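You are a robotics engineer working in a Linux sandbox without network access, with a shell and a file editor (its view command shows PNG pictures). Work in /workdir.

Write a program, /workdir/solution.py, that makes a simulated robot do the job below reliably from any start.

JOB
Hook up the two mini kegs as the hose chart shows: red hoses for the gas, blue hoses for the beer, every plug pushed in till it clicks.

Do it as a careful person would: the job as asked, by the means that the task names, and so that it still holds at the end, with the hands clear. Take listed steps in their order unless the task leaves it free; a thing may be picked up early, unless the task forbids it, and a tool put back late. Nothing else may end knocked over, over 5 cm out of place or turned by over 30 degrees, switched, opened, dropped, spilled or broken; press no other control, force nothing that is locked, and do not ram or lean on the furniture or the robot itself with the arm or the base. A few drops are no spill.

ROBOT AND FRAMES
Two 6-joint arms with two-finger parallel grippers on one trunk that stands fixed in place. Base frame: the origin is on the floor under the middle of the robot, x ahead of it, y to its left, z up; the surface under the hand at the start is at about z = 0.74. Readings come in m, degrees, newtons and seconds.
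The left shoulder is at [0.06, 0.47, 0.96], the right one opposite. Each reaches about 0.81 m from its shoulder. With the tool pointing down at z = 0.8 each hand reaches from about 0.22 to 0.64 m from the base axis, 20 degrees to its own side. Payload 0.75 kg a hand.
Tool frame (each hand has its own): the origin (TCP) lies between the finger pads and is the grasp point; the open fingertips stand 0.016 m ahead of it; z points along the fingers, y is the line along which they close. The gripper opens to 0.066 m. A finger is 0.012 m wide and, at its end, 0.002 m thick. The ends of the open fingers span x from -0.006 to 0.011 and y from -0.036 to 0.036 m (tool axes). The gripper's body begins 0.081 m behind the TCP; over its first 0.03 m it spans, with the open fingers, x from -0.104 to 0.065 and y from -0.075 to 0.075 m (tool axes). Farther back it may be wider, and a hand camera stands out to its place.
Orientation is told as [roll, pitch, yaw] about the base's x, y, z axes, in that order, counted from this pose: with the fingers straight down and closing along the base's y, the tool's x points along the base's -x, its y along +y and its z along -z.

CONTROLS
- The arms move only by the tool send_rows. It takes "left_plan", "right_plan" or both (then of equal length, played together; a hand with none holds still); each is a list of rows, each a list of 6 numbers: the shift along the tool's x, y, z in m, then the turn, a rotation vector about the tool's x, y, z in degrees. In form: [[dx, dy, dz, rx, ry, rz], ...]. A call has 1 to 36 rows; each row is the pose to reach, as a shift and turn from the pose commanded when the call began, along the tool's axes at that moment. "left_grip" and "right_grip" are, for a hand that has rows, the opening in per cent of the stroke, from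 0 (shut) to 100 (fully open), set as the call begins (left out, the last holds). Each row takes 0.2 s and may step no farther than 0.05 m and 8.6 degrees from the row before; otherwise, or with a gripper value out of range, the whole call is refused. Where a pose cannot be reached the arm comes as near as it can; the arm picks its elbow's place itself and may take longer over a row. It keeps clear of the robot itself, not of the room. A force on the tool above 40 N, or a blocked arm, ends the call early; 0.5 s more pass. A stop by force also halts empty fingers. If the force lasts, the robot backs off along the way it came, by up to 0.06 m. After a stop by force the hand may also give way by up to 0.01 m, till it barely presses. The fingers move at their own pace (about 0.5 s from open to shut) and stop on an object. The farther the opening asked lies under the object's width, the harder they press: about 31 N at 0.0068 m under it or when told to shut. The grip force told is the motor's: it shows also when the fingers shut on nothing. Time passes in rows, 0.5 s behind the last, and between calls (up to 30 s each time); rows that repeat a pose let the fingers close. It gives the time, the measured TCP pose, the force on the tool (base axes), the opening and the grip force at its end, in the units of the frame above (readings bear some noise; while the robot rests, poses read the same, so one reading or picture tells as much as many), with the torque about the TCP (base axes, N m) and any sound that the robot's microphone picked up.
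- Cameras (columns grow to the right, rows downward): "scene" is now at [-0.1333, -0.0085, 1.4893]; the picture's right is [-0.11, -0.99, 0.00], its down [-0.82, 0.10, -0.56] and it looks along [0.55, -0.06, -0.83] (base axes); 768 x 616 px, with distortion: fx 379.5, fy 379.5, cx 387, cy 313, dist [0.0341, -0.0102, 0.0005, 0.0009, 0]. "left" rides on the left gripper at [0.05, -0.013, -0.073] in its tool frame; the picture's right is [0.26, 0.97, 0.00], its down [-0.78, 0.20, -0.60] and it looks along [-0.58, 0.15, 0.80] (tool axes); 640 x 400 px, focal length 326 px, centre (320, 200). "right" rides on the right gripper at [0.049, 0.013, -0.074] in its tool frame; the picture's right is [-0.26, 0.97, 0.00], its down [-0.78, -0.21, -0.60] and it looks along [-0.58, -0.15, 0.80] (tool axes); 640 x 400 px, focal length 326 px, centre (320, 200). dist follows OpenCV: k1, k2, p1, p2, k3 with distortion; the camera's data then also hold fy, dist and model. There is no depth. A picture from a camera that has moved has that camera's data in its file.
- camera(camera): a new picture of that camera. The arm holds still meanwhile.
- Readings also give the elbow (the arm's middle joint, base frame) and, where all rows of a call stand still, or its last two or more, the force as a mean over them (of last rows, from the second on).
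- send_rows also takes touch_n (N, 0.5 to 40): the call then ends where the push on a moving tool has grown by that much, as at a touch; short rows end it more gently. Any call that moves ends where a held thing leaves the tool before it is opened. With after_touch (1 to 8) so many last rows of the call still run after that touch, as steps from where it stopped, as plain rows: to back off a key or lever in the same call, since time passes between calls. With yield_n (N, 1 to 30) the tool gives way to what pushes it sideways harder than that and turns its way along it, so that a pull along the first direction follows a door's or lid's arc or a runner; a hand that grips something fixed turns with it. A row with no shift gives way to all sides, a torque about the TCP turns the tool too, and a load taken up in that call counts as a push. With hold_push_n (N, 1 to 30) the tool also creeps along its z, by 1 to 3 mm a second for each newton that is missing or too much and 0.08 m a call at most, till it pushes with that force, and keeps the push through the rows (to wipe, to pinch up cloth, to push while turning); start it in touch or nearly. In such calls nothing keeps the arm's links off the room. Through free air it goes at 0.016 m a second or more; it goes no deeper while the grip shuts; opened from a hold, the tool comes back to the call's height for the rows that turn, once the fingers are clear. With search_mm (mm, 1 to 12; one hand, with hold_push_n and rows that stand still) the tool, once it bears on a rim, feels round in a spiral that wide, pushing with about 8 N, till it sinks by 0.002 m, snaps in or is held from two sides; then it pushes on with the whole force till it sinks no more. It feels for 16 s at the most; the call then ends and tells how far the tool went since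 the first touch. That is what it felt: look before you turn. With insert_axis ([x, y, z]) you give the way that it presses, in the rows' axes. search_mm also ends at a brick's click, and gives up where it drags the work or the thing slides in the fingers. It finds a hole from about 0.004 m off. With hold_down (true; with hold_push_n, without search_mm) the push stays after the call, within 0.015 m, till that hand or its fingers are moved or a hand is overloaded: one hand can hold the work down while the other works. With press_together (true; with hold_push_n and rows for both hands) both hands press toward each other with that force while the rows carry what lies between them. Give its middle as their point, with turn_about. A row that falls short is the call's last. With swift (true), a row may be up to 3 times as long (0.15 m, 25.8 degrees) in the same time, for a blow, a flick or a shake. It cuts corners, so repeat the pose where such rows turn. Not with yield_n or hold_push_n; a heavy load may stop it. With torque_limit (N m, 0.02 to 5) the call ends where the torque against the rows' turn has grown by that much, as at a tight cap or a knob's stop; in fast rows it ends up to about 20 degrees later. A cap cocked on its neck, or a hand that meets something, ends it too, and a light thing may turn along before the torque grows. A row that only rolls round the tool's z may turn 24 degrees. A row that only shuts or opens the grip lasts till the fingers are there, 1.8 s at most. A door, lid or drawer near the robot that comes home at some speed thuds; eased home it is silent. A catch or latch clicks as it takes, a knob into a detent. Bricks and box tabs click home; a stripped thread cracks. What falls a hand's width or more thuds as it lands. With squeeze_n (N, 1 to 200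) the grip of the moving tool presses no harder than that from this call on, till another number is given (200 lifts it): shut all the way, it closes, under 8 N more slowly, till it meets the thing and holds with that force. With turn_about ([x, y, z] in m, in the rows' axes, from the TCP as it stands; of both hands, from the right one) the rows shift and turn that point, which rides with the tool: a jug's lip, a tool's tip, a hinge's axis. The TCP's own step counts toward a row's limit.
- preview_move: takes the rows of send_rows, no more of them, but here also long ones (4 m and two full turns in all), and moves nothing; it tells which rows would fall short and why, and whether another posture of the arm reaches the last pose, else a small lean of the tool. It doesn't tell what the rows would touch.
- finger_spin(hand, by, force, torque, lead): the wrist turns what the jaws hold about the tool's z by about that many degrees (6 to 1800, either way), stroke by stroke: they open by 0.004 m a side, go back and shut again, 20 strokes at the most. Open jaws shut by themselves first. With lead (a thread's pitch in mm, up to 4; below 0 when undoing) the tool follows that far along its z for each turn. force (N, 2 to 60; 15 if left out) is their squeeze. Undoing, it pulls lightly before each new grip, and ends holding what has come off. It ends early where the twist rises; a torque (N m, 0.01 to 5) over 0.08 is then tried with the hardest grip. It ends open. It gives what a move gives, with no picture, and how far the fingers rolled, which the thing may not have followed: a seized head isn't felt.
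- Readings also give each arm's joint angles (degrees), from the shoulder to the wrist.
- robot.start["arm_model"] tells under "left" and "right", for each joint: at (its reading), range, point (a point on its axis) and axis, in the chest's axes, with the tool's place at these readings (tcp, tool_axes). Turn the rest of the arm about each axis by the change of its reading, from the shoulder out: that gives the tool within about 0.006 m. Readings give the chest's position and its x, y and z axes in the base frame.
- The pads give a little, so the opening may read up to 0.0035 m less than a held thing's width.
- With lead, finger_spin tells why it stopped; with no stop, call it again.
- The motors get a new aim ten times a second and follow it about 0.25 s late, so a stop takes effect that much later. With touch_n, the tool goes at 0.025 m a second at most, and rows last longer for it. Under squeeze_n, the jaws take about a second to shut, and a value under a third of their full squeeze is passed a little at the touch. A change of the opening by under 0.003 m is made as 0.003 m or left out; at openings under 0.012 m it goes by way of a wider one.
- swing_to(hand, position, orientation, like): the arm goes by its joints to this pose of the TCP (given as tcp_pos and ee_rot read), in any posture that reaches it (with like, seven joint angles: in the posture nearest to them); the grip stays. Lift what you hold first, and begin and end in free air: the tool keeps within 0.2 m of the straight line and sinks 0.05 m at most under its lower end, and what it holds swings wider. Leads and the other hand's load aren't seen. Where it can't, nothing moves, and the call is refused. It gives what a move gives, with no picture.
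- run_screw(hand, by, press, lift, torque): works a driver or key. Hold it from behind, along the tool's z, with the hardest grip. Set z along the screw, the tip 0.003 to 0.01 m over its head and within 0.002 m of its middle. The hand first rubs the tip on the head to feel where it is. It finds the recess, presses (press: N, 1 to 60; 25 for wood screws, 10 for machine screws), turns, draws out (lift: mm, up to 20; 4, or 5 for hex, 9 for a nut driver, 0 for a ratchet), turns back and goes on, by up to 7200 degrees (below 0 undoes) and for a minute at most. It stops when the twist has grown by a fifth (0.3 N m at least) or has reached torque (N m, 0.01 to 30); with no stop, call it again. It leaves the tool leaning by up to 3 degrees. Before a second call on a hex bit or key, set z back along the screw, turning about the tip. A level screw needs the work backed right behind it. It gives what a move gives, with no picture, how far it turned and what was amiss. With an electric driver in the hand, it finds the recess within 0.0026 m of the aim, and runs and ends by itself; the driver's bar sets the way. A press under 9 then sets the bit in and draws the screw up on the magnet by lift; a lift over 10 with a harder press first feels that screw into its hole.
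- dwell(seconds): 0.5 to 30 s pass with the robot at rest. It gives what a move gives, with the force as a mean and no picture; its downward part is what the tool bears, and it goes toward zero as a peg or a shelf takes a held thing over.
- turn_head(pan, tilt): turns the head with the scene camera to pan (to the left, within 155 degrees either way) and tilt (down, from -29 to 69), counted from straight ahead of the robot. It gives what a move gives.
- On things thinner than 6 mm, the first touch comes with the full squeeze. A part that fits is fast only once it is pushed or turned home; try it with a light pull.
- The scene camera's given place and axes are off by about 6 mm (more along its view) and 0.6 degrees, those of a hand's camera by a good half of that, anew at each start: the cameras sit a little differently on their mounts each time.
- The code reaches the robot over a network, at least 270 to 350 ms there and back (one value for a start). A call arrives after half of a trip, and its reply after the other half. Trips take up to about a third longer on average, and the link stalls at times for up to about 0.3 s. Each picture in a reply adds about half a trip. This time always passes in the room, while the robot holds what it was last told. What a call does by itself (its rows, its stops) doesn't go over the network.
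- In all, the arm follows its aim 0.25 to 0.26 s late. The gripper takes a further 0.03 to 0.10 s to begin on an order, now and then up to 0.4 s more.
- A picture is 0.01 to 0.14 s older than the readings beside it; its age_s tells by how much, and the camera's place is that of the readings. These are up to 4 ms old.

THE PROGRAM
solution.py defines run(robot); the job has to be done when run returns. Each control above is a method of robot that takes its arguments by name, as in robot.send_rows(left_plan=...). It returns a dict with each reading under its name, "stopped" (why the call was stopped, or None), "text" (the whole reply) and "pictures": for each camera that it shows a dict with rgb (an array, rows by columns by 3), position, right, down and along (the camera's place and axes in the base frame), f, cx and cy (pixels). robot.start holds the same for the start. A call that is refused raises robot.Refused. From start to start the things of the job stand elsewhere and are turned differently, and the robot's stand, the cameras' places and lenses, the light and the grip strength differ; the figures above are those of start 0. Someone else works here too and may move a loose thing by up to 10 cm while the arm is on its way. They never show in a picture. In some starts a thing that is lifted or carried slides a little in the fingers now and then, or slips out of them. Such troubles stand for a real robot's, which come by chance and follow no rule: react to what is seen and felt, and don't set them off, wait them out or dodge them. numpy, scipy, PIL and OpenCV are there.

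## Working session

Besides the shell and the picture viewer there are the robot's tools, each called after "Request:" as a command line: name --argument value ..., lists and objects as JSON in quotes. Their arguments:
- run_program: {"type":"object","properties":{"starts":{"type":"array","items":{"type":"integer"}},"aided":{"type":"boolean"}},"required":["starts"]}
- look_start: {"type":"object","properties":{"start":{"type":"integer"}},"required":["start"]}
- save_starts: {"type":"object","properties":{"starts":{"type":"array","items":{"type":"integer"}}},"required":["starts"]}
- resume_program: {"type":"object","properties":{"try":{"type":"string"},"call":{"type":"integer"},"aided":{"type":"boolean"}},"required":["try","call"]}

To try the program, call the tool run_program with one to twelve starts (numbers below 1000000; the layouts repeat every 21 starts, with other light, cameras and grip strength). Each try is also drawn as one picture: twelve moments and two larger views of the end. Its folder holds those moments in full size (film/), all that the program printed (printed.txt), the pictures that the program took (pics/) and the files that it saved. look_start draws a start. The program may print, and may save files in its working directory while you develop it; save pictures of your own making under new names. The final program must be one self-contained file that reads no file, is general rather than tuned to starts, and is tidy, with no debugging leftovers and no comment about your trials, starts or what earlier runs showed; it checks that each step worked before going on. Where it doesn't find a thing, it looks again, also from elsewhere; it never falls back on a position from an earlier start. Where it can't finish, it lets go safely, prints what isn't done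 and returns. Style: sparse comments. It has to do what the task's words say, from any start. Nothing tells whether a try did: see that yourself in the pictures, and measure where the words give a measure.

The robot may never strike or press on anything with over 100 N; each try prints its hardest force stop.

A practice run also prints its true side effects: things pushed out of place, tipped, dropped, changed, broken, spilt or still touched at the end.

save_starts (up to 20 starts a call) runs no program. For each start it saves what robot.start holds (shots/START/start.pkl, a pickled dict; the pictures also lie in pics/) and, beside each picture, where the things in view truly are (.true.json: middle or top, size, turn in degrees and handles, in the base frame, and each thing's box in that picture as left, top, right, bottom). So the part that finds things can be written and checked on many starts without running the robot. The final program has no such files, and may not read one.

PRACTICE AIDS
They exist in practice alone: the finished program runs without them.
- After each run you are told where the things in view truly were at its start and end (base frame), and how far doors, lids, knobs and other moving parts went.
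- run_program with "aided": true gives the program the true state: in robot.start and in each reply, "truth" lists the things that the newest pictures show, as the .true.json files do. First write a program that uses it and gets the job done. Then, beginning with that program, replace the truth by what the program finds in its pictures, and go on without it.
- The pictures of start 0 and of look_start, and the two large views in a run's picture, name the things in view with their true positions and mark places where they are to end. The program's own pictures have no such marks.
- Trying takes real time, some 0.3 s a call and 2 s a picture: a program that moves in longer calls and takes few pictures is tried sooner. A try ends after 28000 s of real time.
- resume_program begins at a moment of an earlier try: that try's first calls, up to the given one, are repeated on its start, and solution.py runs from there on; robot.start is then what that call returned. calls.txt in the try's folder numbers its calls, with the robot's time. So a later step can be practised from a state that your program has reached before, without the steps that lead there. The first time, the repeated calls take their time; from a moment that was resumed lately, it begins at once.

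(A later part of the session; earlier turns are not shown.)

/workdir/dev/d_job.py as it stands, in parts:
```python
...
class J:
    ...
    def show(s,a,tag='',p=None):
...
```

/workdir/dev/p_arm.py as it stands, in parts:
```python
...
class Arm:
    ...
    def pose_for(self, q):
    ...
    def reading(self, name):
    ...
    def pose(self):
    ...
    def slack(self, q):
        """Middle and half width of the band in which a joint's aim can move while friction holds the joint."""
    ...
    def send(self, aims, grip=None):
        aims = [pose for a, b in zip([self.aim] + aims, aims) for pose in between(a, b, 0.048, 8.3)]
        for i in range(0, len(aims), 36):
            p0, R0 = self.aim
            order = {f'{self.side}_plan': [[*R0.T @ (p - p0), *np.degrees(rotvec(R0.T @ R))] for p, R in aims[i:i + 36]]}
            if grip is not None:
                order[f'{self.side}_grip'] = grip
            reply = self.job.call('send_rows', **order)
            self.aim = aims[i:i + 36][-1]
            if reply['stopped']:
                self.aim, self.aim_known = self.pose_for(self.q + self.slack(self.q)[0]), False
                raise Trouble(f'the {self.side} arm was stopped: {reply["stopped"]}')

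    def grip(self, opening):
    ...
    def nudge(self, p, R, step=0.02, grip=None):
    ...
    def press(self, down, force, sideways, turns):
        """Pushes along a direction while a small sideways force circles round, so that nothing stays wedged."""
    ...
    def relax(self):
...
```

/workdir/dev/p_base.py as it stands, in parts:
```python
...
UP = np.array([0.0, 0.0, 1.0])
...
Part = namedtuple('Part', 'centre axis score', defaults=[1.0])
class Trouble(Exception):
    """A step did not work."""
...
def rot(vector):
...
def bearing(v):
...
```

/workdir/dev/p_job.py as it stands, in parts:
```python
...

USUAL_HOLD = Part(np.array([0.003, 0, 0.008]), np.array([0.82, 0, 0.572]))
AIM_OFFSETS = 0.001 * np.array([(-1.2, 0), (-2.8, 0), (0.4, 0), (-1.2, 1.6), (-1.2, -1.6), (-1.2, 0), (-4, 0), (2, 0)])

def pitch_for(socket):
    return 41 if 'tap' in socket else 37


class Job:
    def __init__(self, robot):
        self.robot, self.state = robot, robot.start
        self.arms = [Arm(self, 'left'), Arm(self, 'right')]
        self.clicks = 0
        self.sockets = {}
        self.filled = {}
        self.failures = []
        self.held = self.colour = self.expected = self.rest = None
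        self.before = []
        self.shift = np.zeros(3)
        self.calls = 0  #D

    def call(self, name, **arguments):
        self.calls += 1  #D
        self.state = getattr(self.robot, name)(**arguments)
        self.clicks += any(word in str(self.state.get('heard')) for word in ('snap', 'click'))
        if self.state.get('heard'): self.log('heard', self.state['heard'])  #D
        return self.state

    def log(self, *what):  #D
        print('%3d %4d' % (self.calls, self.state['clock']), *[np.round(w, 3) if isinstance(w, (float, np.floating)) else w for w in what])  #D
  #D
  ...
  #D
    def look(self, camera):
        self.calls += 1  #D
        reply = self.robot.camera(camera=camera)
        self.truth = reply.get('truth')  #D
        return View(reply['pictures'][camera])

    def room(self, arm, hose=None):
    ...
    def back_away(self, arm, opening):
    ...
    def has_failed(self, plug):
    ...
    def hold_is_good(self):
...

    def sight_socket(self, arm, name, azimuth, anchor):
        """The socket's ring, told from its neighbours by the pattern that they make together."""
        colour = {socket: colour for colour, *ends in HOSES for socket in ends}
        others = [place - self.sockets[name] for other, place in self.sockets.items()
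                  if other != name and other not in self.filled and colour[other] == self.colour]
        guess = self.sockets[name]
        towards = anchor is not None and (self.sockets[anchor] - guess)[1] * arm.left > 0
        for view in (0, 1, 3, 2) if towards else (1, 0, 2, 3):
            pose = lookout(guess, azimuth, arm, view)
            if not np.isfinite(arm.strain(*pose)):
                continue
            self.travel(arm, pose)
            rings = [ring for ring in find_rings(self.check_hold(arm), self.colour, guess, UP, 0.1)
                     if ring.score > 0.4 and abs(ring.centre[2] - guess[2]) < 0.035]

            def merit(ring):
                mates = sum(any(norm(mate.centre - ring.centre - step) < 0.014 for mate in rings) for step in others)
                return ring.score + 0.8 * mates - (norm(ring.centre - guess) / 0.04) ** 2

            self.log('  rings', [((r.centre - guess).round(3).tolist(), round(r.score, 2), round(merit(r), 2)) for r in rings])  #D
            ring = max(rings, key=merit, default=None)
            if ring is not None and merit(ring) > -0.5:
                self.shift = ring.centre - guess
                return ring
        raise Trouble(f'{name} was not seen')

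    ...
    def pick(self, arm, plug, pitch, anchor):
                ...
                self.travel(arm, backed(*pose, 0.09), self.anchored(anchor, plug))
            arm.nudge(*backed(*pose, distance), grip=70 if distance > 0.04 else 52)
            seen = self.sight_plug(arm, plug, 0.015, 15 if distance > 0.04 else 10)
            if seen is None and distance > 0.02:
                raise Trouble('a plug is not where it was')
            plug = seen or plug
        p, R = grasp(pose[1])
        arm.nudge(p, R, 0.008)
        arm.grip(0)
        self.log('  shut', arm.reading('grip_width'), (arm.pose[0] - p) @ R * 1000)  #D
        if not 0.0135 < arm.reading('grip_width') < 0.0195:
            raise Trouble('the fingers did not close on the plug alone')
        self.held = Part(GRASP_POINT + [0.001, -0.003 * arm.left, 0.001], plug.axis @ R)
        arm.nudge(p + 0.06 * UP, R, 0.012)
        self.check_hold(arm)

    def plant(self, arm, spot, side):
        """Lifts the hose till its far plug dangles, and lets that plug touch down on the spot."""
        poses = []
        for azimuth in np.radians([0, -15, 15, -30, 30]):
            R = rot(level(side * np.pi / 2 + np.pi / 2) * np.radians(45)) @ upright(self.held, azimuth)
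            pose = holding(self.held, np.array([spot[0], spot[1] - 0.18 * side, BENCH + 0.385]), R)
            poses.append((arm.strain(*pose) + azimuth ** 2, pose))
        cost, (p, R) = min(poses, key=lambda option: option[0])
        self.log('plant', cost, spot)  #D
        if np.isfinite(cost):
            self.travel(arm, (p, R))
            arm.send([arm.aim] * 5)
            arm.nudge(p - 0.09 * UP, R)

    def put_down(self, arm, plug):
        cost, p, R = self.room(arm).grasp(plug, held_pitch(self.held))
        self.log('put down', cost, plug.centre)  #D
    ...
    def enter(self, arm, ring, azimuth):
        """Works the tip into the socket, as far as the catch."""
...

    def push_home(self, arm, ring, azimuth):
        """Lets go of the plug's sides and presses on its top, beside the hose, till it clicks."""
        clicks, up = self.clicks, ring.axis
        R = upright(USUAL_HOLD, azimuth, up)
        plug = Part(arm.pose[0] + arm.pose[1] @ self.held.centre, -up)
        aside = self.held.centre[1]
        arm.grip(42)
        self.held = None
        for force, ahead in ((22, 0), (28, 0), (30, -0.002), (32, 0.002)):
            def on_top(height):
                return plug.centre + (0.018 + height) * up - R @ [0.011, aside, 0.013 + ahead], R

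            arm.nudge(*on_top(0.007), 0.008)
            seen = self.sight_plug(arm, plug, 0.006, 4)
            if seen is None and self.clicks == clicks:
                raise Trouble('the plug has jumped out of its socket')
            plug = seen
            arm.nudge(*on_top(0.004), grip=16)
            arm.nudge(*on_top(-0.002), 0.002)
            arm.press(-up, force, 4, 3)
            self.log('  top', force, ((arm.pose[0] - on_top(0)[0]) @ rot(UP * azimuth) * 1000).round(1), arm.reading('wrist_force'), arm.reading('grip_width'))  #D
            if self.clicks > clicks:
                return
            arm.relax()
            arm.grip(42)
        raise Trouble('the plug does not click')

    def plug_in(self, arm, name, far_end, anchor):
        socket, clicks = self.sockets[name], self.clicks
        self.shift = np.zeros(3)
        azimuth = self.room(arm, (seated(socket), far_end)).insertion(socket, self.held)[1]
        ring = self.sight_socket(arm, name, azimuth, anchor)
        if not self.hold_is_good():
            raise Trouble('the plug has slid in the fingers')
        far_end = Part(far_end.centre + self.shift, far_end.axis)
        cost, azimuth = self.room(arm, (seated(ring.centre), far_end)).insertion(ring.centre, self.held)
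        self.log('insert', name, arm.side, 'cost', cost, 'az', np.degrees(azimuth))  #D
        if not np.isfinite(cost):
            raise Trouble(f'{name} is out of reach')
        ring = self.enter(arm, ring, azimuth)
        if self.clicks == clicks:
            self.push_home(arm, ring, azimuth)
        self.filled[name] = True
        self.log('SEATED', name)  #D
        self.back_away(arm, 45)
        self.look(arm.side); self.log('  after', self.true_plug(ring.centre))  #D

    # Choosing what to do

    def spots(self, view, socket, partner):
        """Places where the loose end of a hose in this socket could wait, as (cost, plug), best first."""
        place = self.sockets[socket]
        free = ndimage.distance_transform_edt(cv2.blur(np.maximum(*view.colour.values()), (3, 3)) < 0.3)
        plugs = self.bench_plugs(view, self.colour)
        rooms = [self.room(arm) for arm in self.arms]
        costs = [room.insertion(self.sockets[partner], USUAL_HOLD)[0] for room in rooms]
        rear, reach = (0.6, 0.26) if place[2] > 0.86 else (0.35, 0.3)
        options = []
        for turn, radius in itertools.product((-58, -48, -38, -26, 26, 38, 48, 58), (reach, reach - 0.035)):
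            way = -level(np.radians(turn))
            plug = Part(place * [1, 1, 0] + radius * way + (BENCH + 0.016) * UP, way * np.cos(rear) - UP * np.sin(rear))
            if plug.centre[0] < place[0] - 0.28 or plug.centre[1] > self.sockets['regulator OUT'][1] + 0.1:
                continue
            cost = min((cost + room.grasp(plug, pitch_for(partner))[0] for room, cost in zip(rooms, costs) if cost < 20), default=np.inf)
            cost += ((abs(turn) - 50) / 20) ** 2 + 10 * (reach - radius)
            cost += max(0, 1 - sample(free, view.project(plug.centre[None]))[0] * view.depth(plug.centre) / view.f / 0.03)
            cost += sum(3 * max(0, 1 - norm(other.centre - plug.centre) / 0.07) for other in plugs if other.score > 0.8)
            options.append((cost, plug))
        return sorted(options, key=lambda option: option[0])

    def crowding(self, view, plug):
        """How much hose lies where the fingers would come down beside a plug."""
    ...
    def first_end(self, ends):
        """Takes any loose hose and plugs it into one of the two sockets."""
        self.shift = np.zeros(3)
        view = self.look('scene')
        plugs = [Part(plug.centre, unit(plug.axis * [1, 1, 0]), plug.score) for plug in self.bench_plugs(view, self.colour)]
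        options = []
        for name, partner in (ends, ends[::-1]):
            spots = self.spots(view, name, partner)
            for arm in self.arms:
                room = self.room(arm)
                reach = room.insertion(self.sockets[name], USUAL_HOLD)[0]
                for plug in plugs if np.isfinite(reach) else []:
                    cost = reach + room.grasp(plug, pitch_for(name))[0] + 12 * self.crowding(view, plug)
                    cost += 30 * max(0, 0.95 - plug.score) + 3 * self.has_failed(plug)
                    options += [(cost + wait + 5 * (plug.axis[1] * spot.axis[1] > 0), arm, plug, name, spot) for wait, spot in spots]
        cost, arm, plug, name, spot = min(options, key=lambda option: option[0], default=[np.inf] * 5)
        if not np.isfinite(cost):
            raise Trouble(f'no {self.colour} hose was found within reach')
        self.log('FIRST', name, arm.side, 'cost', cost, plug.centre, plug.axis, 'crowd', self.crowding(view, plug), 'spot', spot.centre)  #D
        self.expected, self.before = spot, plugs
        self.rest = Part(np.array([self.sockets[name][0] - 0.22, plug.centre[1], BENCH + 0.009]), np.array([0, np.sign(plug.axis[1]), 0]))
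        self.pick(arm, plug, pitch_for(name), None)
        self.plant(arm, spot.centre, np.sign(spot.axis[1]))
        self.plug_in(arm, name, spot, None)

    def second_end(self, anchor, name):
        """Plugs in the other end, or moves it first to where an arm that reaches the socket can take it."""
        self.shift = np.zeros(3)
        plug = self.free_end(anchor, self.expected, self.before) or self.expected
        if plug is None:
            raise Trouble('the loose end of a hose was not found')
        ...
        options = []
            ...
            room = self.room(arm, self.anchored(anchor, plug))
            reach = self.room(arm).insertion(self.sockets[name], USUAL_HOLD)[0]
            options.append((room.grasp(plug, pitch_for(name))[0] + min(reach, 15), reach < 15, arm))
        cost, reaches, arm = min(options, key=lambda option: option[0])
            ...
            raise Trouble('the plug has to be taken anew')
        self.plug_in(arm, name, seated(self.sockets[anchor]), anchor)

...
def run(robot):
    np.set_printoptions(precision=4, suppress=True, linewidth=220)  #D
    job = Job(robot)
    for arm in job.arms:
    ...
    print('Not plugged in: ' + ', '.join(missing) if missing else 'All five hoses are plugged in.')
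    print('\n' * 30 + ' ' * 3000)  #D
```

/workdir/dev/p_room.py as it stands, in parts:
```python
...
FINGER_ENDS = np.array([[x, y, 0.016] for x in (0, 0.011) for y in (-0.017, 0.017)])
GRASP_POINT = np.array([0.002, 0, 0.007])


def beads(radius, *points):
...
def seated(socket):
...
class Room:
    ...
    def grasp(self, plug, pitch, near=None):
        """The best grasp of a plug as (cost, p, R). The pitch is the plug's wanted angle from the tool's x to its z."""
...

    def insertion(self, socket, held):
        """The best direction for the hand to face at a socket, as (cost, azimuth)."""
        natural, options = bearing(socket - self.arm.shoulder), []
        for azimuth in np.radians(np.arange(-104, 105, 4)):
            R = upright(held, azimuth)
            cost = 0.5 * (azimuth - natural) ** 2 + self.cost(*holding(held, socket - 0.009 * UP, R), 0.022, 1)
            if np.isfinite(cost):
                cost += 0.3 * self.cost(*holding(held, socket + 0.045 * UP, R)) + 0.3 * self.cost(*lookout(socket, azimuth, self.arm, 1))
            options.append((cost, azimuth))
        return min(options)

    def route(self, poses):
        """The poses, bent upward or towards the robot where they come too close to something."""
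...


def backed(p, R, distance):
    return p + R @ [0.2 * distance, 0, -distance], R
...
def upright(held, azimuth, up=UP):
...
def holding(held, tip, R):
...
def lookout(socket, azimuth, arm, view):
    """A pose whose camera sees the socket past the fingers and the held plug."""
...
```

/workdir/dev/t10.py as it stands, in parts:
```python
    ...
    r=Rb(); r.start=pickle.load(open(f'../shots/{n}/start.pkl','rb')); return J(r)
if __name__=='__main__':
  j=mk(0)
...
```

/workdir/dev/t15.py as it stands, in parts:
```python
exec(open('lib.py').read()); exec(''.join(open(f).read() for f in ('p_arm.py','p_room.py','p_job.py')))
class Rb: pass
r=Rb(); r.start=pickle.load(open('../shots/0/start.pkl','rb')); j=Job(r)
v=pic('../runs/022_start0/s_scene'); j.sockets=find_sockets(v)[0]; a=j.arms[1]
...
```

View /workdir/v/m.png

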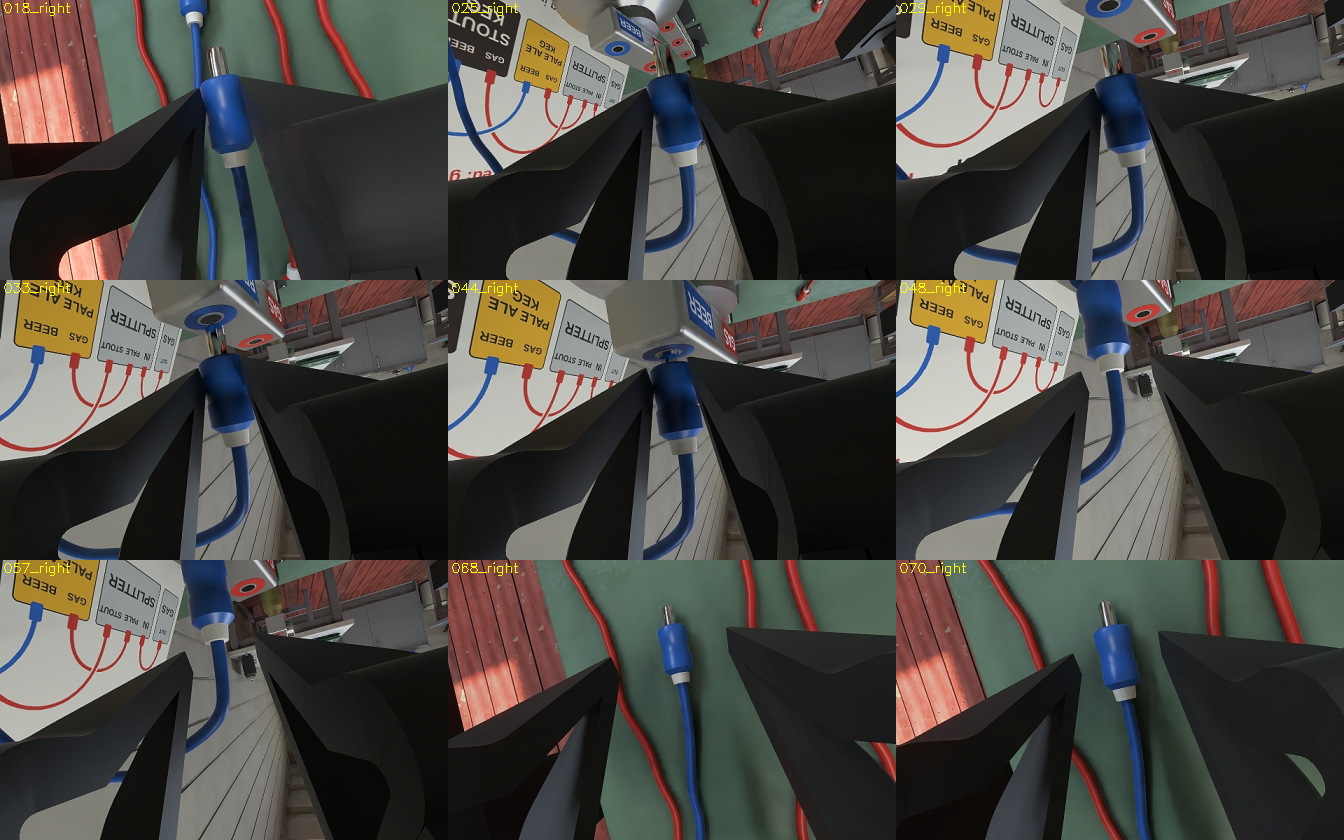

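```bash
cd /workdir/dev; ls; grep -n "resum\|pickle\|arm_model" e1[012].py | head -20; df -h /workdir | tail -1; ls /workdir/runs/023_start0 /workdir/runs/02[012]*
```

```text
an1.py
an2.py
an3.py
build.sh
core0.py
d_job.py
e1.py
e10.py
e11.py
e12.py
e2.py
e3.py
e4.py
e5.py
e6.py
e7.py
e8.py
e9.py
fits.pkl
geo.py
lib.py
mont.py
old_arm.py
old_view.py
p_arm.py
p_base.py
p_job.py
p_room.py
p_scene.py
p_view.py
t1.py
t10.py
t11.py
t12.py
t13.py
t14.py
t15.py
t2.py
t3.py
t4.py
t5.py
t6.py
t7.py
t8.py
t9.py
/dev/vda        252G  2.4G   79G   3% /
/workdir/runs/020_start0:
0x0_left.pkl
0x0_left.png
0x1_left.pkl
0x1_left.png
0xS_scene.pkl
0xS_scene.png
0xback_left.pkl
0xback_left.png
0xf14_left.pkl
0xf14_left.png
0xf18_left.pkl
0xf18_left.png
0xf22_left.pkl
0xf22_left.png
0xf26_left.pkl
0xf26_left.png
0xga_left.pkl
0xga_left.png
0xgb_left.pkl
0xgb_left.png
0xgc_left.pkl
0xgc_left.png
0xh0_left.pkl
0xh0_left.png
0xh1_left.pkl
0xh1_left.png
0xh2_left.pkl
0xh2_left.png
0xh3_left.pkl
0xh3_left.png
0xp0_left.pkl
0xp0_left.png
0xp1_left.pkl
0xp1_left.png
0xp2_left.pkl
0xp2_left.png
0xp3_left.pkl
0xp3_left.png
0xs_scene.pkl
0xs_scene.png
0yS_scene.pkl
0yS_scene.png
calls.txt
film
film.png
pics
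printed.txt
solution.py

/workdir/runs/021_start0:
calls.txt
e_left.pkl
e_left.png
film
film.png
ga_left.pkl
ga_left.png
gb_left.pkl
gb_left.png
gc_left.pkl
gc_left.png
pics
printed.txt
s0_scene.pkl
s0_scene.png
s10_scene.pkl
s10_scene.png
s11_scene.pkl
s11_scene.png
s1_scene.pkl
s1_scene.png
s2_scene.pkl
s2_scene.png
s3_scene.pkl
s3_scene.png
s4_scene.pkl
s4_scene.png
s5_scene.pkl
s5_scene.png
s6_scene.pkl
s6_scene.png
s7_scene.pkl
s7_scene.png
s8_scene.pkl
s8_scene.png
s9_scene.pkl
s9_scene.png
solution.py

/workdir/runs/022_start0:
calls.txt
film
film.png
k0_right.pkl
k0_right.png
k1_right.pkl
k1_right.png
pics
printed.txt
r0_left.pkl
r0_left.png
r1_left.pkl
r1_left.png
s_scene.pkl
s_scene.png
solution.py
t0_right.pkl
t0_right.png
t1_right.pkl
t1_right.png
t2_right.pkl
t2_right.png
t3_right.pkl
t3_right.png

/workdir/runs/023_start0:
calls.txt
film
film.png
pics
printed.txt
solution.py
```

```bash
cd /workdir/dev; cat > d_tape.py <<'E'


import pickle, os, time
class Tape:
    """Development only: records replies, and replays an earlier try up to a call."""
    def __init__(self, robot, old=None, upto=0):
        self.robot, self.n, self.old = robot, 0, []
        self.Refused = getattr(robot, 'Refused', KeyError)
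        self.out = open('tape.pkl', 'wb') if robot is not None else None
        if old:
            f = open(old + '/tape.pkl', 'rb')
            while len(self.old) <= upto:
                try: self.old.append(pickle.load(f))
                except EOFError: break
            self.start = self.keep(self.old.pop(0))
        else:
            self.start = self.keep(('start', None, self.pack(robot.start)))
    def pack(self, r):
        if isinstance(r, str): return r
        r = dict(r); r['pictures'] = {k: dict(v, rgb=cv2.imencode('.png', np.asarray(v['rgb']))[1]) for k, v in (r.get('pictures') or {}).items()}
        return r
    def keep(self, e):
        if self.out: pickle.dump(e, self.out); self.out.flush()
        if isinstance(e[2], str): raise self.Refused(e[2])
        r = dict(e[2]); r['pictures'] = {k: dict(v, rgb=cv2.imdecode(v['rgb'], -1)) for k, v in r['pictures'].items()}
        return r
    def real(self, tag, name, a):
        self.n += 1
        try: r = self.pack(getattr(self.robot, name)(**a))
        except self.Refused as e: r = str(e)
        return self.keep((tag, a, r))
    def skip(self):
        while self.old and self.old[0][0] == 'spy':
            self.n += 1; self.keep(self.old.pop(0))
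    def spy(self, camera):
        if self.old and self.old[0][0] == 'spy':
            self.n += 1; return self.keep(self.old.pop(0))
        if not self.old and self.robot is not None and camera in SPY: return self.real('spy', 'camera', dict(camera=camera))
        return {}
    def __getattr__(self, name):
        def call(**a):
            self.skip()
            if self.old:
                self.n += 1; e = self.old.pop(0)
                assert e[0] == name, ('replay differs', self.n, e[0], name)
                return self.keep(e)
            if self.robot is None: raise SystemExit
            return self.real(name, name, a)
        return call
_run = run
def run(robot):
    np.set_printoptions(precision=4, suppress=True, linewidth=220, legacy='1.25')
    try:
        _run(Tape(robot, *RESUME))
    except Exception:
        import traceback; print(traceback.format_exc())
    print('\n' * 30 + ' ' * 3000)
E
cat > build.sh <<'E'
# build.sh final | build.sh [spy cameras] [run call]
cd /workdir/dev; cat p_base.py p_view.py p_scene.py p_arm.py p_room.py p_job.py > ../solution.py
if [ "$1" = final ]; then grep -v '#D$' ../solution.py > /tmp/s.py; mv /tmp/s.py ../solution.py
else cat d_tape.py >> ../solution.py; echo "SPY='$1'" >> ../solution.py
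  if [ -n "$2" ]; then echo "RESUME=('$(ls -d /workdir/runs/$2*)',$3)" >> ../solution.py; else echo "RESUME=()" >> ../solution.py; fi
fi
python3 -m py_compile ../solution.py && wc -l ../solution.py
E
cat > show.py <<'E'
# show.py run cols scale call[@box] ... : montage of the pictures of those calls
import sys,glob,pickle,cv2,numpy as np
def tape(run):
    f=open(glob.glob('/workdir/runs/%s*'%run)[0]+'/tape.pkl','rb'); T=[]
    while True:
        try: T.append(pickle.load(f))
        except EOFError: return T
if __name__=='__main__':
    T=tape(sys.argv[1]); cols,sc=int(sys.argv[2]),float(sys.argv[3]); ims=[]
    for a in sys.argv[4:]:
        box=None
        if '@' in a: a,b=a.split('@'); box=[int(v) for v in b.split(',')]
        cam=None
        if a[-1] in 'sh': cam=a[-1]; a=a[:-1]
        lo,hi=(a.split('-')*2)[:2]
        for n in range(int(lo),min(int(hi)+1,len(T))):
            if T[n][0] not in ('camera','spy'): continue
            for k,p in T[n][2]['pictures'].items():
                if cam and (k=='scene')!=(cam=='s'): continue
                im=cv2.imdecode(p['rgb'],-1)[:,:,::-1]
                b=box or ((170,120,590,382) if k=='scene' else None)
                if b: im=im[b[1]:b[3],b[0]:b[2]]
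                s=sc*(640/420 if k=='scene' and not box else 1)
                im=cv2.resize(im,None,fx=s,fy=s,interpolation=cv2.INTER_CUBIC if s>1 else cv2.INTER_AREA)
                cv2.putText(im,str(n),(3,14),0,0.5,(0,255,255),1); ims.append(im)
    H=max(i.shape[0] for i in ims);W=max(i.shape[1] for i in ims)
    ims=[np.pad(i,((0,H-i.shape[0]),(0,W-i.shape[1]),(0,0))) for i in ims]
    while len(ims)%cols: ims.append(ims[0]*0)
    cv2.imwrite('/workdir/v/m.png',np.vstack([np.hstack(ims[i:i+cols]) for i in range(0,len(ims),cols)]))
E
cat > ed.py <<'E'
def sub(f,a,b):
    s=open('/workdir/dev/'+f).read(); assert s.count(a)==1,(f,s.count(a),a); open('/workdir/dev/'+f,'w').write(s.replace(a,b))
def swap(f,start,end,new):
    s=open('/workdir/dev/'+f).read(); i=s.index(start); j=s.index(end,i+1) if end else len(s); open('/workdir/dev/'+f,'w').write(s[:i]+new+s[j:])
E
python3 - <<'E'
from ed import *
sub('p_job.py',"        self.calls = 0  #D\n","")
sub('p_job.py',"    def call(self, name, **arguments):\n        self.calls += 1  #D\n","    def call(self, name, **arguments):\n")
sub('p_job.py',"(self.calls, self.state['clock'])","(self.robot.n, self.state['clock'])")
sub('p_job.py',"    def look(self, camera):\n        self.calls += 1  #D\n","""    def spy(self, camera='scene', colour=None):  #D
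        reply = self.robot.spy(camera)  #D
        if reply: self.log('  spy', camera, [(t['centre'], t['tilt']) for t in reply.get('truth') or [] if t['name'] == self.colour + ' plug' and t['centre'][2] > 0.751])  #D
  #D
    def look(self, camera):
""")
sub('p_job.py',"    np.set_printoptions(precision=4, suppress=True, linewidth=220)  #D\n","")
sub('p_job.py',"    print('\\n' * 30 + ' ' * 3000)  #D\n","")
swap('p_room.py',"    def insertion(","    def route(",'''    def insertion(self, socket, held):
        """The cost of plugging in with the hand facing along each of the azimuths."""
        costs = 0.5 * (AZIMUTHS - bearing(socket - self.arm.shoulder)) ** 2
        for i, azimuth in enumerate(AZIMUTHS):
            R = upright(held, azimuth)
            costs[i] += self.cost(*holding(held, socket - 0.009 * UP, R), 0.022, 1)
            if np.isfinite(costs[i]):
                costs[i] += 0.3 * self.cost(*holding(held, socket + 0.045 * UP, R))
                costs[i] += 0.3 * self.cost(*lookout(socket, azimuth, self.arm, 1))
        return costs

''')
sub('p_room.py',"GRASP_POINT = np.array([0.002, 0, 0.007])\n","GRASP_POINT = np.array([0.002, 0, 0.007])\nAZIMUTHS = np.radians(np.arange(-104, 105, 4))\n")
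sub('p_room.py',"def backed(",'''def fouling(way):
    """The cost, for each azimuth, of the hand's body pushing aside a hose that arches this way."""
    return np.maximum(0, (np.degrees(np.sign(way[1]) * (bearing(way) - AZIMUTHS)) - 115) / 20) ** 2


def backed(''')
swap('p_job.py',"    def push_home(","    # Choosing what to do",'''    def push_home(self, arm, ring, azimuth):
        """Takes the plug by its collar, where the fingers bear on its shoulder, and presses till it clicks."""
        clicks, up = self.clicks, ring.axis
        R = upright(USUAL_HOLD, azimuth, up)
        shoulder = arm.pose[0] + arm.pose[1] @ (self.held.centre * [1, 0, 1] - 0.0148 * self.held.axis)
        self.held = None
        for force, ahead in ((22, 0), (27, 0.002), (32, -0.002)):
            def on_top(height):
                return shoulder + height * up - R @ [0.0115, 0, 0.011 - ahead], R

            arm.grip(42)
            arm.nudge(*on_top(0.004), 0.008)
            arm.nudge(*on_top(0.001))
            self.spy(arm.side)  #D
            arm.grip(0)
            self.spy(arm.side)  #D
            self.log('  collar', arm.reading('grip_width') * 1000, ((arm.pose[0] - on_top(0)[0]) @ rot(UP * azimuth) * 1000).round(1))  #D
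            if arm.reading('grip_width') < 0.003:
                raise Trouble('the plug has left its socket')
            arm.press(-up, force, 4, 3)
            self.log('  top', force, ((arm.pose[0] - on_top(0)[0]) @ rot(UP * azimuth) * 1000).round(1), arm.reading('wrist_force'), arm.reading('grip_width') * 1000)  #D
            self.spy(arm.side)  #D
            if self.clicks > clicks:
                return
            arm.relax()
        raise Trouble('the plug does not click')

    def plug_in(self, arm, name, far_end):
        socket, clicks = self.sockets[name], self.clicks
        self.shift = np.zeros(3)
        costs = self.room(arm).insertion(socket, self.held) + fouling(far_end - socket)
        ring = self.sight_socket(arm, name, AZIMUTHS[costs.argmin()], far_end)
        self.spy()  #D
        if not self.hold_is_good():
            raise Trouble('the plug has slid in the fingers')
        costs = self.room(arm).insertion(ring.centre, self.held) + fouling(far_end - socket)
        azimuth = AZIMUTHS[costs.argmin()]
        self.log('insert', name, arm.side, 'cost', costs.min(), 'az', np.degrees(azimuth))  #D
        if not np.isfinite(costs.min()):
            raise Trouble(f'{name} is out of reach')
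        ring = self.enter(arm, ring, azimuth)
        self.spy()  #D
        if self.clicks == clicks:
            self.push_home(arm, ring, azimuth)
        self.filled[name] = True
        self.log('SEATED', name)  #D
        self.back_away(arm, 45)
        self.spy()  #D

''')
sub('p_job.py',"    def sight_socket(self, arm, name, azimuth, anchor):","    def sight_socket(self, arm, name, azimuth, far_end):")
sub('p_job.py',"        towards = anchor is not None and (self.sockets[anchor] - guess)[1] * arm.left > 0\n","        towards = (far_end - guess)[1] * arm.left > 0\n")
sub('p_job.py',"        costs = [room.insertion(self.sockets[partner], USUAL_HOLD)[0] for room in rooms]\n","        costs = [min(room.insertion(self.sockets[partner], USUAL_HOLD) + fouling(place - self.sockets[partner]))\n                 for room in rooms]\n")
sub('p_job.py',"""                reach = room.insertion(self.sockets[name], USUAL_HOLD)[0]
                for plug in plugs if np.isfinite(reach) else []:
                    cost = reach + room.grasp(plug, pitch_for(name))[0] + 12 * self.crowding(view, plug)
                    cost += 30 * max(0, 0.95 - plug.score) + 3 * self.has_failed(plug)
                    options += [(cost + wait + 5 * (plug.axis[1] * spot.axis[1] > 0), arm, plug, name, spot) for wait, spot in spots]
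""","""                reach = room.insertion(self.sockets[name], USUAL_HOLD) + 2 * ('tap' in partner)
                for plug in plugs if np.isfinite(reach.min()) else []:
                    cost = room.grasp(plug, pitch_for(name))[0] + 12 * self.crowding(view, plug)
                    cost += 30 * max(0, 0.95 - plug.score) + 3 * self.has_failed(plug)
                    for wait, spot in spots:
                        turning = min(reach + fouling(spot.axis)) + 5 * (plug.axis[1] * spot.axis[1] > 0)
                        options.append((cost + wait + turning, arm, plug, name, spot))
""")
sub('p_job.py',"self.plug_in(arm, name, spot, None)","self.plug_in(arm, name, spot.centre)")
sub('p_job.py',"self.plug_in(arm, name, seated(self.sockets[anchor]), anchor)","self.plug_in(arm, name, self.sockets[anchor])")
sub('p_job.py',"            reach = self.room(arm).insertion(self.sockets[name], USUAL_HOLD)[0]\n","            reach = self.room(arm).insertion(self.sockets[name], USUAL_HOLD).min()\n")
sub('p_job.py',"return 41 if 'tap' in socket else 37","return 44 if 'tap' in socket else 38")
sub('p_job.py',"""            arm.send([arm.aim] * 5)
            arm.nudge(p - 0.09 * UP, R)
""","""            arm.send([arm.aim] * 5)
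            self.spy()  #D
            arm.nudge(p - 0.09 * UP, R)
            self.spy()  #D
""")
sub('p_job.py',"""        arm.grip(0)
        self.log('  shut', arm.reading('grip_width'),""","""        self.spy(arm.side)  #D
        arm.grip(0)
        self.log('  shut', arm.reading('grip_width') * 1000,""")
sub('p_arm.py',"""            if reply['stopped']:
                self.aim, self.aim_known = self.pose_for(self.q + self.slack(self.q)[0]), False
""","""            if reply['stopped']:
                self.aim, self.aim_known = self.pose, False
""")
E
sed -i 's/^class Rb: pass/class Rb: n=0/' t14.py t15.py; sed -i '/for a in j.arms:/,+1d' t14.py; python3 t14.py; sh build.sh scene,left,right
```

```text
  0    0 FIRST tap PALE right cost 6.777 [0.334 0.036 0.75 ] [0. 1. 0.] crowd 0.009 spot [ 0.4432 -0.5745  0.756 ]
 3.1521263122558594
  0    0 FIRST tap STOUT right cost 3.765 [ 0.264 -0.34   0.75 ] [-0.1736 -0.9848  0.    ] crowd 0.0 spot [ 0.3761 -0.2739  0.756 ]
 2.956818103790283
  0    0 FIRST pale keg GAS left cost 1.411 [0.396 0.386 0.75 ] [0.1736 0.9848 0.    ] crowd 0.0 spot [ 0.3573 -0.1585  0.756 ]
 2.111366033554077
  0    0 FIRST stout keg GAS right cost 1.863 [ 0.278 -0.1    0.75 ] [-0. -1.  0.] crowd 0.0 spot [0.3708 0.0143 0.756 ]
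 2.0161972045898438
  0    0 FIRST regulator OUT left cost 1.236 [0.396 0.386 0.75 ] [0.1736 0.9848 0.    ] crowd 0.0 spot [0.4398 0.0882 0.756 ]
 1.820418357849121
  0    0 FIRST tap PALE right cost 7.056 [ 0.356 -0.496  0.75 ] [ 0.1736 -0.9848  0.    ] crowd 0.0 spot [ 0.3471 -0.2339  0.756 ]
 2.0473246574401855
  0    0 FIRST tap STOUT right cost 4.402 [ 0.356 -0.496  0.75 ] [ 0.1736 -0.9848  0.    ] crowd 0.0 spot [ 0.3471 -0.3139  0.756 ]
 2.062211513519287
  0    0 FIRST splitter PALE left cost 1.135 [0.252 0.178 0.75 ] [-0.1736  0.9848  0.    ] crowd 0.0 spot [ 0.3173 -0.1099  0.756 ]
 2.4110445976257324
  0    0 FIRST splitter STOUT left cost 1.475 [0.252 0.178 0.75 ] [-0.1736  0.9848  0.    ] crowd 0.0 spot [ 0.3173 -0.1619  0.756 ]
 2.2664427757263184
  0    0 FIRST regulator OUT left cost 1.433 [0.252 0.178 0.75 ] [-0.1736  0.9848  0.    ] crowd 0.0 spot [0.3968 0.0482 0.756 ]
 1.6869423389434814
1294 ../solution.py
```

```bash
cd /workdir/dev; python3 - <<'E'
from ed import *
s=open('p_job.py').read()
s=s.replace("USUAL_HOLD = Part(np.array([0.003, 0, 0.008]), np.array([0.82, 0, 0.572]))\n","")
s=s.replace("insertion(self.sockets[partner], USUAL_HOLD)","insertion(self.sockets[partner], hold_for(partner))").replace("insertion(self.sockets[name], USUAL_HOLD)","insertion(self.sockets[name], hold_for(name))")
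s=s.replace("upright(USUAL_HOLD, azimuth, up)","upright(self.held, azimuth, up)")
s=s.replace("\n\n\nclass Job:",'''


def hold_for(socket):
    pitch = np.radians(pitch_for(socket) - 3)
    return Part(GRASP_POINT, np.array([np.cos(pitch), 0, np.sin(pitch)]))


class Job:''')
s=s.replace("""            if plug.centre[0] < place[0] - 0.28 or plug.centre[1] > self.sockets['regulator OUT'][1] + 0.1:
""","""            if not self.sockets['tap STOUT'][1] < plug.centre[1] < self.sockets['regulator OUT'][1] + 0.1:
""")
open('p_job.py','w').write(s)
E
grep -n USUAL p_*.py; python3 t14.py; sh build.sh scene,left,right
```

```text
  0    0 FIRST tap PALE right cost 3.282 [ 0.264 -0.34   0.75 ] [-0.1736 -0.9848  0.    ] crowd 0.0 spot [ 0.3761 -0.1939  0.756 ]
 3.0578806400299072
  0    0 FIRST tap STOUT right cost 3.442 [ 0.264 -0.34   0.75 ] [-0.1736 -0.9848  0.    ] crowd 0.0 spot [ 0.3761 -0.2739  0.756 ]
 2.982830762863159
  0    0 FIRST pale keg GAS left cost 1.415 [0.396 0.386 0.75 ] [0.1736 0.9848 0.    ] crowd 0.0 spot [ 0.3573 -0.1585  0.756 ]
 2.1195790767669678
  0    0 FIRST stout keg GAS right cost 1.877 [ 0.278 -0.1    0.75 ] [-0. -1.  0.] crowd 0.0 spot [0.3708 0.0143 0.756 ]
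 2.0067617893218994
  0    0 FIRST regulator OUT left cost 1.246 [0.396 0.386 0.75 ] [0.1736 0.9848 0.    ] crowd 0.0 spot [0.4398 0.0882 0.756 ]
 1.802804946899414
  0    0 FIRST tap PALE right cost 3.506 [ 0.356 -0.496  0.75 ] [ 0.1736 -0.9848  0.    ] crowd 0.0 spot [ 0.3471 -0.2339  0.756 ]
 1.783440351486206
  0    0 FIRST tap STOUT right cost 3.93 [ 0.356 -0.496  0.75 ] [ 0.1736 -0.9848  0.    ] crowd 0.0 spot [ 0.3471 -0.3139  0.756 ]
 1.6969990730285645
  0    0 FIRST splitter PALE left cost 1.26 [0.252 0.178 0.75 ] [-0.1736  0.9848  0.    ] crowd 0.0 spot [ 0.3173 -0.1099  0.756 ]
 2.3167951107025146
  0    0 FIRST splitter STOUT left cost 1.524 [0.252 0.178 0.75 ] [-0.1736  0.9848  0.    ] crowd 0.0 spot [ 0.3173 -0.1619  0.756 ]
 2.20198130607605
  0    0 FIRST regulator OUT left cost 1.463 [0.252 0.178 0.75 ] [-0.1736  0.9848  0.    ] crowd 0.0 spot [0.3968 0.0482 0.756 ]
 1.6405606269836426
1298 ../solution.py
```

Request:
run_program --starts '[0]' --aided true

```text
start 0: the program ran to its end; ended at 1544 s after 812 calls; force stops 0; side effects: none; picture: runs/024_start0/film.png
truly, at the start (base frame, m): red gas hose middle [0.421, 0.007, 0.744]; red plug middle [0.413, 0.248, 0.749], turned -180.0 degrees; red plug middle [0.429, -0.234, 0.749], turned -179.0 degrees; red gas hose middle [0.382, 0.153, 0.744]; red plug middle [0.406, 0.392, 0.749], turned 173.0 degrees; red plug middle [0.358, -0.087, 0.749], turned 173.0 degrees; red gas hose middle [0.282, 0.138, 0.744]; red plug middle [0.273, 0.379, 0.749], turned 176.0 degrees; red plug middle [0.289, -0.103, 0.749], turned 175.0 degrees; blue beer hose middle [0.303, -0.106, 0.744]; blue plug middle [0.329, 0.134, 0.749], turned 168.0 degrees; blue plug middle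 [0.277, -0.345, 0.749], turned 171.0 degrees; blue beer hose middle [0.347, -0.2, 0.744]; blue plug middle [0.346, 0.041, 0.749], turned -180.0 degrees; blue plug middle [0.349, -0.441, 0.749], turned -180.0 degrees; pale ale tap handle middle [0.528, -0.355, 0.895], turned to 0.0 degrees (shut 0.0, open 35.0)
truly, at the end (base frame, m): red gas hose middle [0.603, 0.277, 0.973]; red plug middle [0.57, 0.207, 0.832], turned -2.0 degrees; red plug middle [0.57, 0.282, 0.91], turned 137.0 degrees; red gas hose middle [0.56, 0.017, 0.927]; red plug middle [0.575, 0.005, 0.933], turned -61.0 degrees; red plug middle [0.57, 0.154, 0.835], turned -157.0 degrees; red gas hose middle [0.578, -0.032, 0.987]; red plug middle [0.57, 0.103, 0.832], turned -10.0 degrees; red plug middle [0.561, -0.175, 0.94], turned 146.0 degrees; blue beer hose middle [0.502, -0.215, 0.879]; blue plug middle [0.434, -0.035, 0.753], turned 18.0 degrees; blue plug middle [0.597, -0.353, 0.907], turned -123.0 degrees; blue beer hose middle [0.498, -0.156, 0.89]; blue plug middle [0.584, -0.051, 0.94], turned 74.0 degrees; blue plug middle [0.386, -0.292, 0.75], turned -28.0 degrees; stout tap handle middle [0.528, -0.435, 0.895], turned to 0.0 degrees (shut 0.0, open 35.0)
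truly, parts that move: pale ale tap handle turns from 0 (shut) to 35 (open) degrees: 0 at the start, 0 to 0 on the way, 0 at the end; stout tap handle turns from 0 (shut) to 35 (open) degrees: 0 at the start, 0 to 0 on the way, 0 at the end
```

```bash
cd /workdir; grep -v "sight \|grasp \| ring \|travel" runs/024_start0/printed.txt | cut -c1-170 | head -90; grep -c . runs/024_start0/printed.txt; grep "TROUBLE\|SEATED\|heard" runs/024_start0/printed.txt | cut -c1-120
```

```text
  4    5 survey [0.73 0.73 0.43 0.71 0.65]  [0.56  0.278] [0.558 0.202] [0.558 0.15 ] [0.558 0.098] [0.5611 0.0006] [ 0.5709 -0.0546] [ 0.5468 -0.18  ] [ 0.5612 -0.234 ] 
  5    5 FIRST tap PALE right cost 3.268 [ 0.264 -0.342  0.75 ] [-0.1736 -0.9848  0.    ] crowd 0.0 spot [ 0.3751 -0.1949  0.756 ]
 13   20   spy right []
 14   22   shut 16.4 [-0.6442 -1.4839 -0.1394]
 16   25   held [3.5 2.1 7. ] pitch 39.8 side -0.3 0.898 0.016 [([0.274, -0.346, 0.806], 90)]
 16   25 plant 0.0 [ 0.3751 -0.1949  0.756 ]
 19   33   spy scene [([0.429, -0.249, 0.781], 6), ([0.389, -0.372, 1.14], 44)]
 21   36   spy scene [([0.401, -0.241, 0.762], 35), ([0.39, -0.371, 1.052], 44)]
 23   41   held [4.8 2.  7.1] pitch 39.3 side -0.6 0.84 0.016 [([0.528, -0.427, 0.979], 2)]
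 23   41   rings [([0.015, -0.017, -0.005], 0.96, 0.62)]
 24   41   spy scene [([0.391, -0.264, 0.762], 32), ([0.529, -0.427, 0.979], 2)]
 24   41 insert tap PALE right cost 1.841 az 76.0
 27   47   held [4.5 2.3 7. ] pitch 39.6 side -0.7 0.847 0.016 [([0.596, -0.37, 0.933], 1)]
 29   49   held [4.8 2.3 7.2] pitch 39.8 side -0.6 0.825 0.016 [([0.599, -0.355, 0.923], 1)]
 31   51   held [4.7 2.1 7.3] pitch 39.9 side -0.7 0.828 0.016 [([0.599, -0.357, 0.92], 1)]
 35   62   try [-1.2  0. ] pre [-1.3  0.1  1. ] end [-2.9  0.4 -7.8] [1.4, 1.3, 11.3]
 36   67   push 13 [-3.  -0.3 -8.3] [10.9, 0.3, 18.3]
 37   71   push 16 [ -3.2  -0.2 -11. ] [-0.4, 1.0, 17.4]
 39   73   held [1.3 1.9 5.7] pitch 45.9 side 1.1 0.546 0.016 [([0.598, -0.357, 0.907], 6)]
 39   73   depth 6.926
 40   73   spy scene [([0.383, -0.27, 0.753], 67), ([0.598, -0.357, 0.907], 6)]
 44   79   spy right [([0.383, -0.27, 0.753], 67), ([0.598, -0.357, 0.907], 5)]
 46   82   spy right [([0.385, -0.27, 0.752], 68), ([0.598, -0.354, 0.907], 3)]
 46   82   collar 0.0 [ 0.4 -0.5  2.7]
Trying again: the plug has left its socket
 46   82 TROUBLE the plug has left its socket
 51   94 FIRST tap PALE right cost 3.324 [ 0.336 -0.438  0.75 ] [-0. -1.  0.] crowd 0.0 spot [ 0.3751 -0.1949  0.756 ]
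 59  109   spy right [([0.597, -0.355, 0.907], 4)]
 60  111   shut 16.4 [-0.5301 -0.8898  0.0347]
 62  113   held [3.8 1.8 7.3] pitch 34.9 side 0.1 0.93 0.016 [([0.345, -0.441, 0.806], 90)]
 62  113 plant 0.0 [ 0.3751 -0.1949  0.756 ]
 65  122   spy scene [([0.361, -0.28, 0.752], 70), ([0.597, -0.355, 0.907], 4), ([0.395, -0.242, 0.782], 1), ([0.389, -0.371, 1.141], 44)]
 67  124   spy scene [([0.361, -0.28, 0.752], 70), ([0.597, -0.355, 0.907], 4), ([0.401, -0.238, 0.762], 33), ([0.391, -0.372, 1.054], 44)]
 69  130   held [5.1 2.3 7.2] pitch 29.7 side -0.2 0.778 0.016 [([0.522, -0.423, 0.979], 11)]
 69  130   rings [([0.014, -0.017, -0.004], 0.63, 0.31)]
 70  130   spy scene [([0.361, -0.28, 0.752], 70), ([0.597, -0.355, 0.907], 4), ([0.398, -0.25, 0.764], 0), ([0.522, -0.423, 0.979], 11)]
 70  130 insert tap PALE right cost 11.336 az 68.0
 73  135   held [5.1 2.5 7.4] pitch 30.2 side -0.5 0.775 0.016 [([0.597, -0.371, 0.938], 3)]
 75  138   held [4.8 2.2 7.5] pitch 29.8 side -0.2 0.781 0.016 [([0.605, -0.368, 0.933], 3)]
 77  140   held [5.3 2.2 7.2] pitch 29.6 side -0.2 0.78 0.016 [([0.604, -0.368, 0.931], 4)]
 81  151   try [-1.2  0. ] pre [-7.6 -5.2  5.5] end [-11.   -4.9  -6.4] [-4.5, 1.2, 9.5]
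 82  155   push 13 [-15.1  -5.5 -10. ] [2.9, -2.2, 16.1]
 83  159   push 16 [-24.8  -6.6 -22.6] [3.6, -5.2, 15.4]
 85  161   held [ 2.6  2.  -1.5] pitch 88.7 side 0.3 0.538 0.016 [([0.598, -0.387, 0.906], 57)]
 85  161   depth 3.3
 88  169   held [ 2.7  2.2 -1.3] pitch 88.6 side 0.2 0.651 0.016 [([0.597, -0.354, 0.907], 6), ([0.598, -0.372, 0.914], 1)]
Trying again: the plug has slid in the fingers
 88  169 TROUBLE the plug has slid in the fingers
 90  174 put down inf [ 0.36  -0.438  0.749]
 90  174 TROUBLE in recovery there is no room to put the plug down
 95  183 FIRST pale keg BEER right cost 6.662 [ 0.278 -0.23   0.75 ] [-0.866  0.5    0.   ] crowd 0.0 spot [ 0.366  -0.2146  0.756 ]
103  198   spy right [([0.283, -0.223, 0.752], 71), ([0.597, -0.354, 0.907], 6), ([0.682, -0.352, 0.844], 45)]
104  200   shut 16.4 [0.1477 0.1119 0.8248]
106  203   held [1.2 2.1 7.4] pitch 34.5 side -1.2 0.882 0.016 [([0.284, -0.223, 0.809], 73)]
106  203 plant 0.0 [ 0.366  -0.2146  0.756 ]
109  211   spy scene [([0.391, -0.067, 1.137], 48)]
111  214   spy scene [([0.39, -0.065, 1.053], 49), ([0.597, -0.354, 0.907], 4)]
113  218   held [1.7 2.  8.3] pitch 21.5 side -0.1 0.866 0.016 [([0.486, -0.125, 0.997], 22)]
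113  218   rings [([-0.007, 0.024, 0.005], 0.95, 0.55)]
114  218   spy scene [([0.486, -0.125, 0.997], 22), ([0.599, -0.355, 0.907], 4), ([0.682, -0.352, 0.844], 45)]
Trying again: the plug has slid in the fingers
114  218 TROUBLE the plug has slid in the fingers
116  223 put down 0.113 [ 0.3509 -0.23    0.749 ]
123  242 FIRST pale keg BEER right cost 7.065 [ 0.324 -0.234  0.75 ] [-0.342   0.9397  0.    ] crowd 0.0 spot [ 0.3969 -0.2478  0.756 ]
131  257   spy right [([0.597, -0.356, 0.907], 5), ([0.682, -0.352, 0.844], 45)]
132  259   shut 0.0 [ 4.5222  3.4737 -3.7372]
Trying again: the fingers did not close on the plug alone
132  259 TROUBLE the fingers did not close on the plug alone
137  269 FIRST pale keg BEER right cost 8.171 [ 0.302 -0.154  0.75 ] [-0.866  0.5   -0.   ] crowd 0.0 spot [ 0.3969 -0.2478  0.756 ]
145  284   spy right [([0.597, -0.356, 0.907], 5), ([0.682, -0.352, 0.844], 45)]
146  286   shut 16.4 [-0.516  -0.4605  1.5707]
148  289   held [5.  2.  5.8] pitch 35.3 side 1.0 0.839 0.016 [([0.312, -0.151, 0.806], 88)]
148  289 plant 0.0 [ 0.3969 -0.2478  0.756 ]
151  297   spy scene [([0.597, -0.356, 0.907], 5), ([0.42, -0.1, 1.137], 45), ([0.418, -0.214, 0.778], 12)]
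153  300   spy scene [([0.597, -0.356, 0.907], 5), ([0.423, -0.1, 1.053], 46), ([0.405, -0.228, 0.76], 43)]
155  304   held [5.  1.9 6. ] pitch 34.0 side 0.9 0.876 0.016 [([0.487, -0.132, 0.995], 10)]
155  304   rings [([-0.008, 0.023, 0.006], 0.96, 0.59)]
156  304   spy scene [([0.597, -0.356, 0.907], 5), ([0.488, -0.132, 0.995], 10), ([0.415, -0.235, 0.76], 39)]
156  304 insert pale keg BEER right cost 1.455 az 4.0
159  309   held [5.2 2.  5.8] pitch 34.3 side 0.8 0.827 0.016 [([0.569, -0.046, 0.97], 3)]
161  312   held [5.2 1.9 5.7] pitch 34.0 side 1.0 0.885 0.016 [([0.584, -0.049, 0.957], 1)]
163  314   held [5.1 2.  5.8] pitch 34.2 side 1.0 0.87 0.016 [([0.583, -0.049, 0.952], 2)]
167  325   try [-1.2  0. ] pre [-1.9 -0.7 -0. ] end [-2.1 -0.2 -8.3] [4.9, 8.0, 11.1]
168  329   push 13 [-2.  -0.3 -8.8] [4.7, 5.5, 16.5]
169  333   push 16 [ -2.1  -0.8 -10.1] [5.6, 5.5, 18.9]
171  336   held [3.9 2.1 5.1] pitch 38.7 side 0.3 0.727 0.016 [([0.583, -0.05, 0.939], 6)]
171  336   depth 7.718
172  336   spy scene [([0.597, -0.356, 0.907], 5), ([0.583, -0.05, 0.939], 6), ([0.39, -0.233, 0.752], 68)]
176  342   spy right [([0.597, -0.356, 0.907], 5), ([0.584, -0.05, 0.94], 4), ([0.39, -0.232, 0.752], 68)]
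178  344   spy right [([0.597, -0.356, 0.907], 5), ([0.584, -0.05, 0.94], 2), ([0.391, -0.234, 0.753], 65)]
739
 46   82 TROUBLE the plug has left its socket
 88  169 TROUBLE the plug has slid in the fingers
 90  174 TROUBLE in recovery there is no room to put the plug down
114  218 TROUBLE the plug has slid in the fingers
132  259 TROUBLE the fingers did not close on the plug alone
178  344 TROUBLE the plug has left its socket
207  397 TROUBLE the plug has slid in the fingers
220  432 TROUBLE a plug is not where it was
227  449 TROUBLE a plug is not where it was
238  472 TROUBLE a plug is not where it was
284  558 TROUBLE the plug has left its socket
298  585 TROUBLE the fingers did not close on the plug alone
313  614 TROUBLE the right arm was stopped: stopped in row 3 (right hand): the held thing left the tool; the commanded p
329  643 TROUBLE the right arm was stopped: stopped in row 3 (right hand): the held thing left the tool; the commanded p
345  673 TROUBLE the right arm was stopped: stopped in row 3 (right hand): the held thing left the tool; the commanded p
361  702 TROUBLE the right arm was stopped: stopped in row 3 (right hand): the held thing left the tool; the commanded p
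376  729 TROUBLE the fingers did not close on the plug alone
390  757 TROUBLE the fingers did not close on the plug alone
405  787 TROUBLE the right arm was stopped: stopped in row 3 (right hand): the held thing left the tool; the commanded p
420  816 TROUBLE the fingers did not close on the plug alone
435  845 TROUBLE the right arm was stopped: stopped in row 3 (right hand): the held thing left the tool; the commanded p
478  929 heard snap
479  929 SEATED pale keg GAS
498  964 TROUBLE the fingers did not close on the plug alone
517  997 TROUBLE the plug has to be taken anew
587 1135 TROUBLE the plug does not click
592 1147 TROUBLE the loose end of a hose was not found
593 1147 TROUBLE the loose end of a hose was not found
594 1147 TROUBLE the loose end of a hose was not found
595 1147 TROUBLE the loose end of a hose was not found
596 1147 TROUBLE the loose end of a hose was not found
597 1147 TROUBLE the loose end of a hose was not found
640 1232 heard snap
641 1232 SEATED splitter STOUT
677 1298 TROUBLE the right arm was stopped: stopped in row 6 (right hand): the held thing left the tool; the commanded p
683 1310 TROUBLE the loose end of a hose was not found
684 1310 TROUBLE the loose end of a hose was not found
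685 1310 TROUBLE the loose end of a hose was not found
686 1310 TROUBLE the loose end of a hose was not found
687 1310 TROUBLE the loose end of a hose was not found
688 1310 TROUBLE the loose end of a hose was not found
689 1310 TROUBLE the loose end of a hose was not found
690 1310 TROUBLE the loose end of a hose was not found
723 1378 heard snap
726 1380 SEATED splitter IN
746 1415 TROUBLE the plug has to be taken anew
803 1527 heard snap
806 1529 SEATED regulator OUT
```

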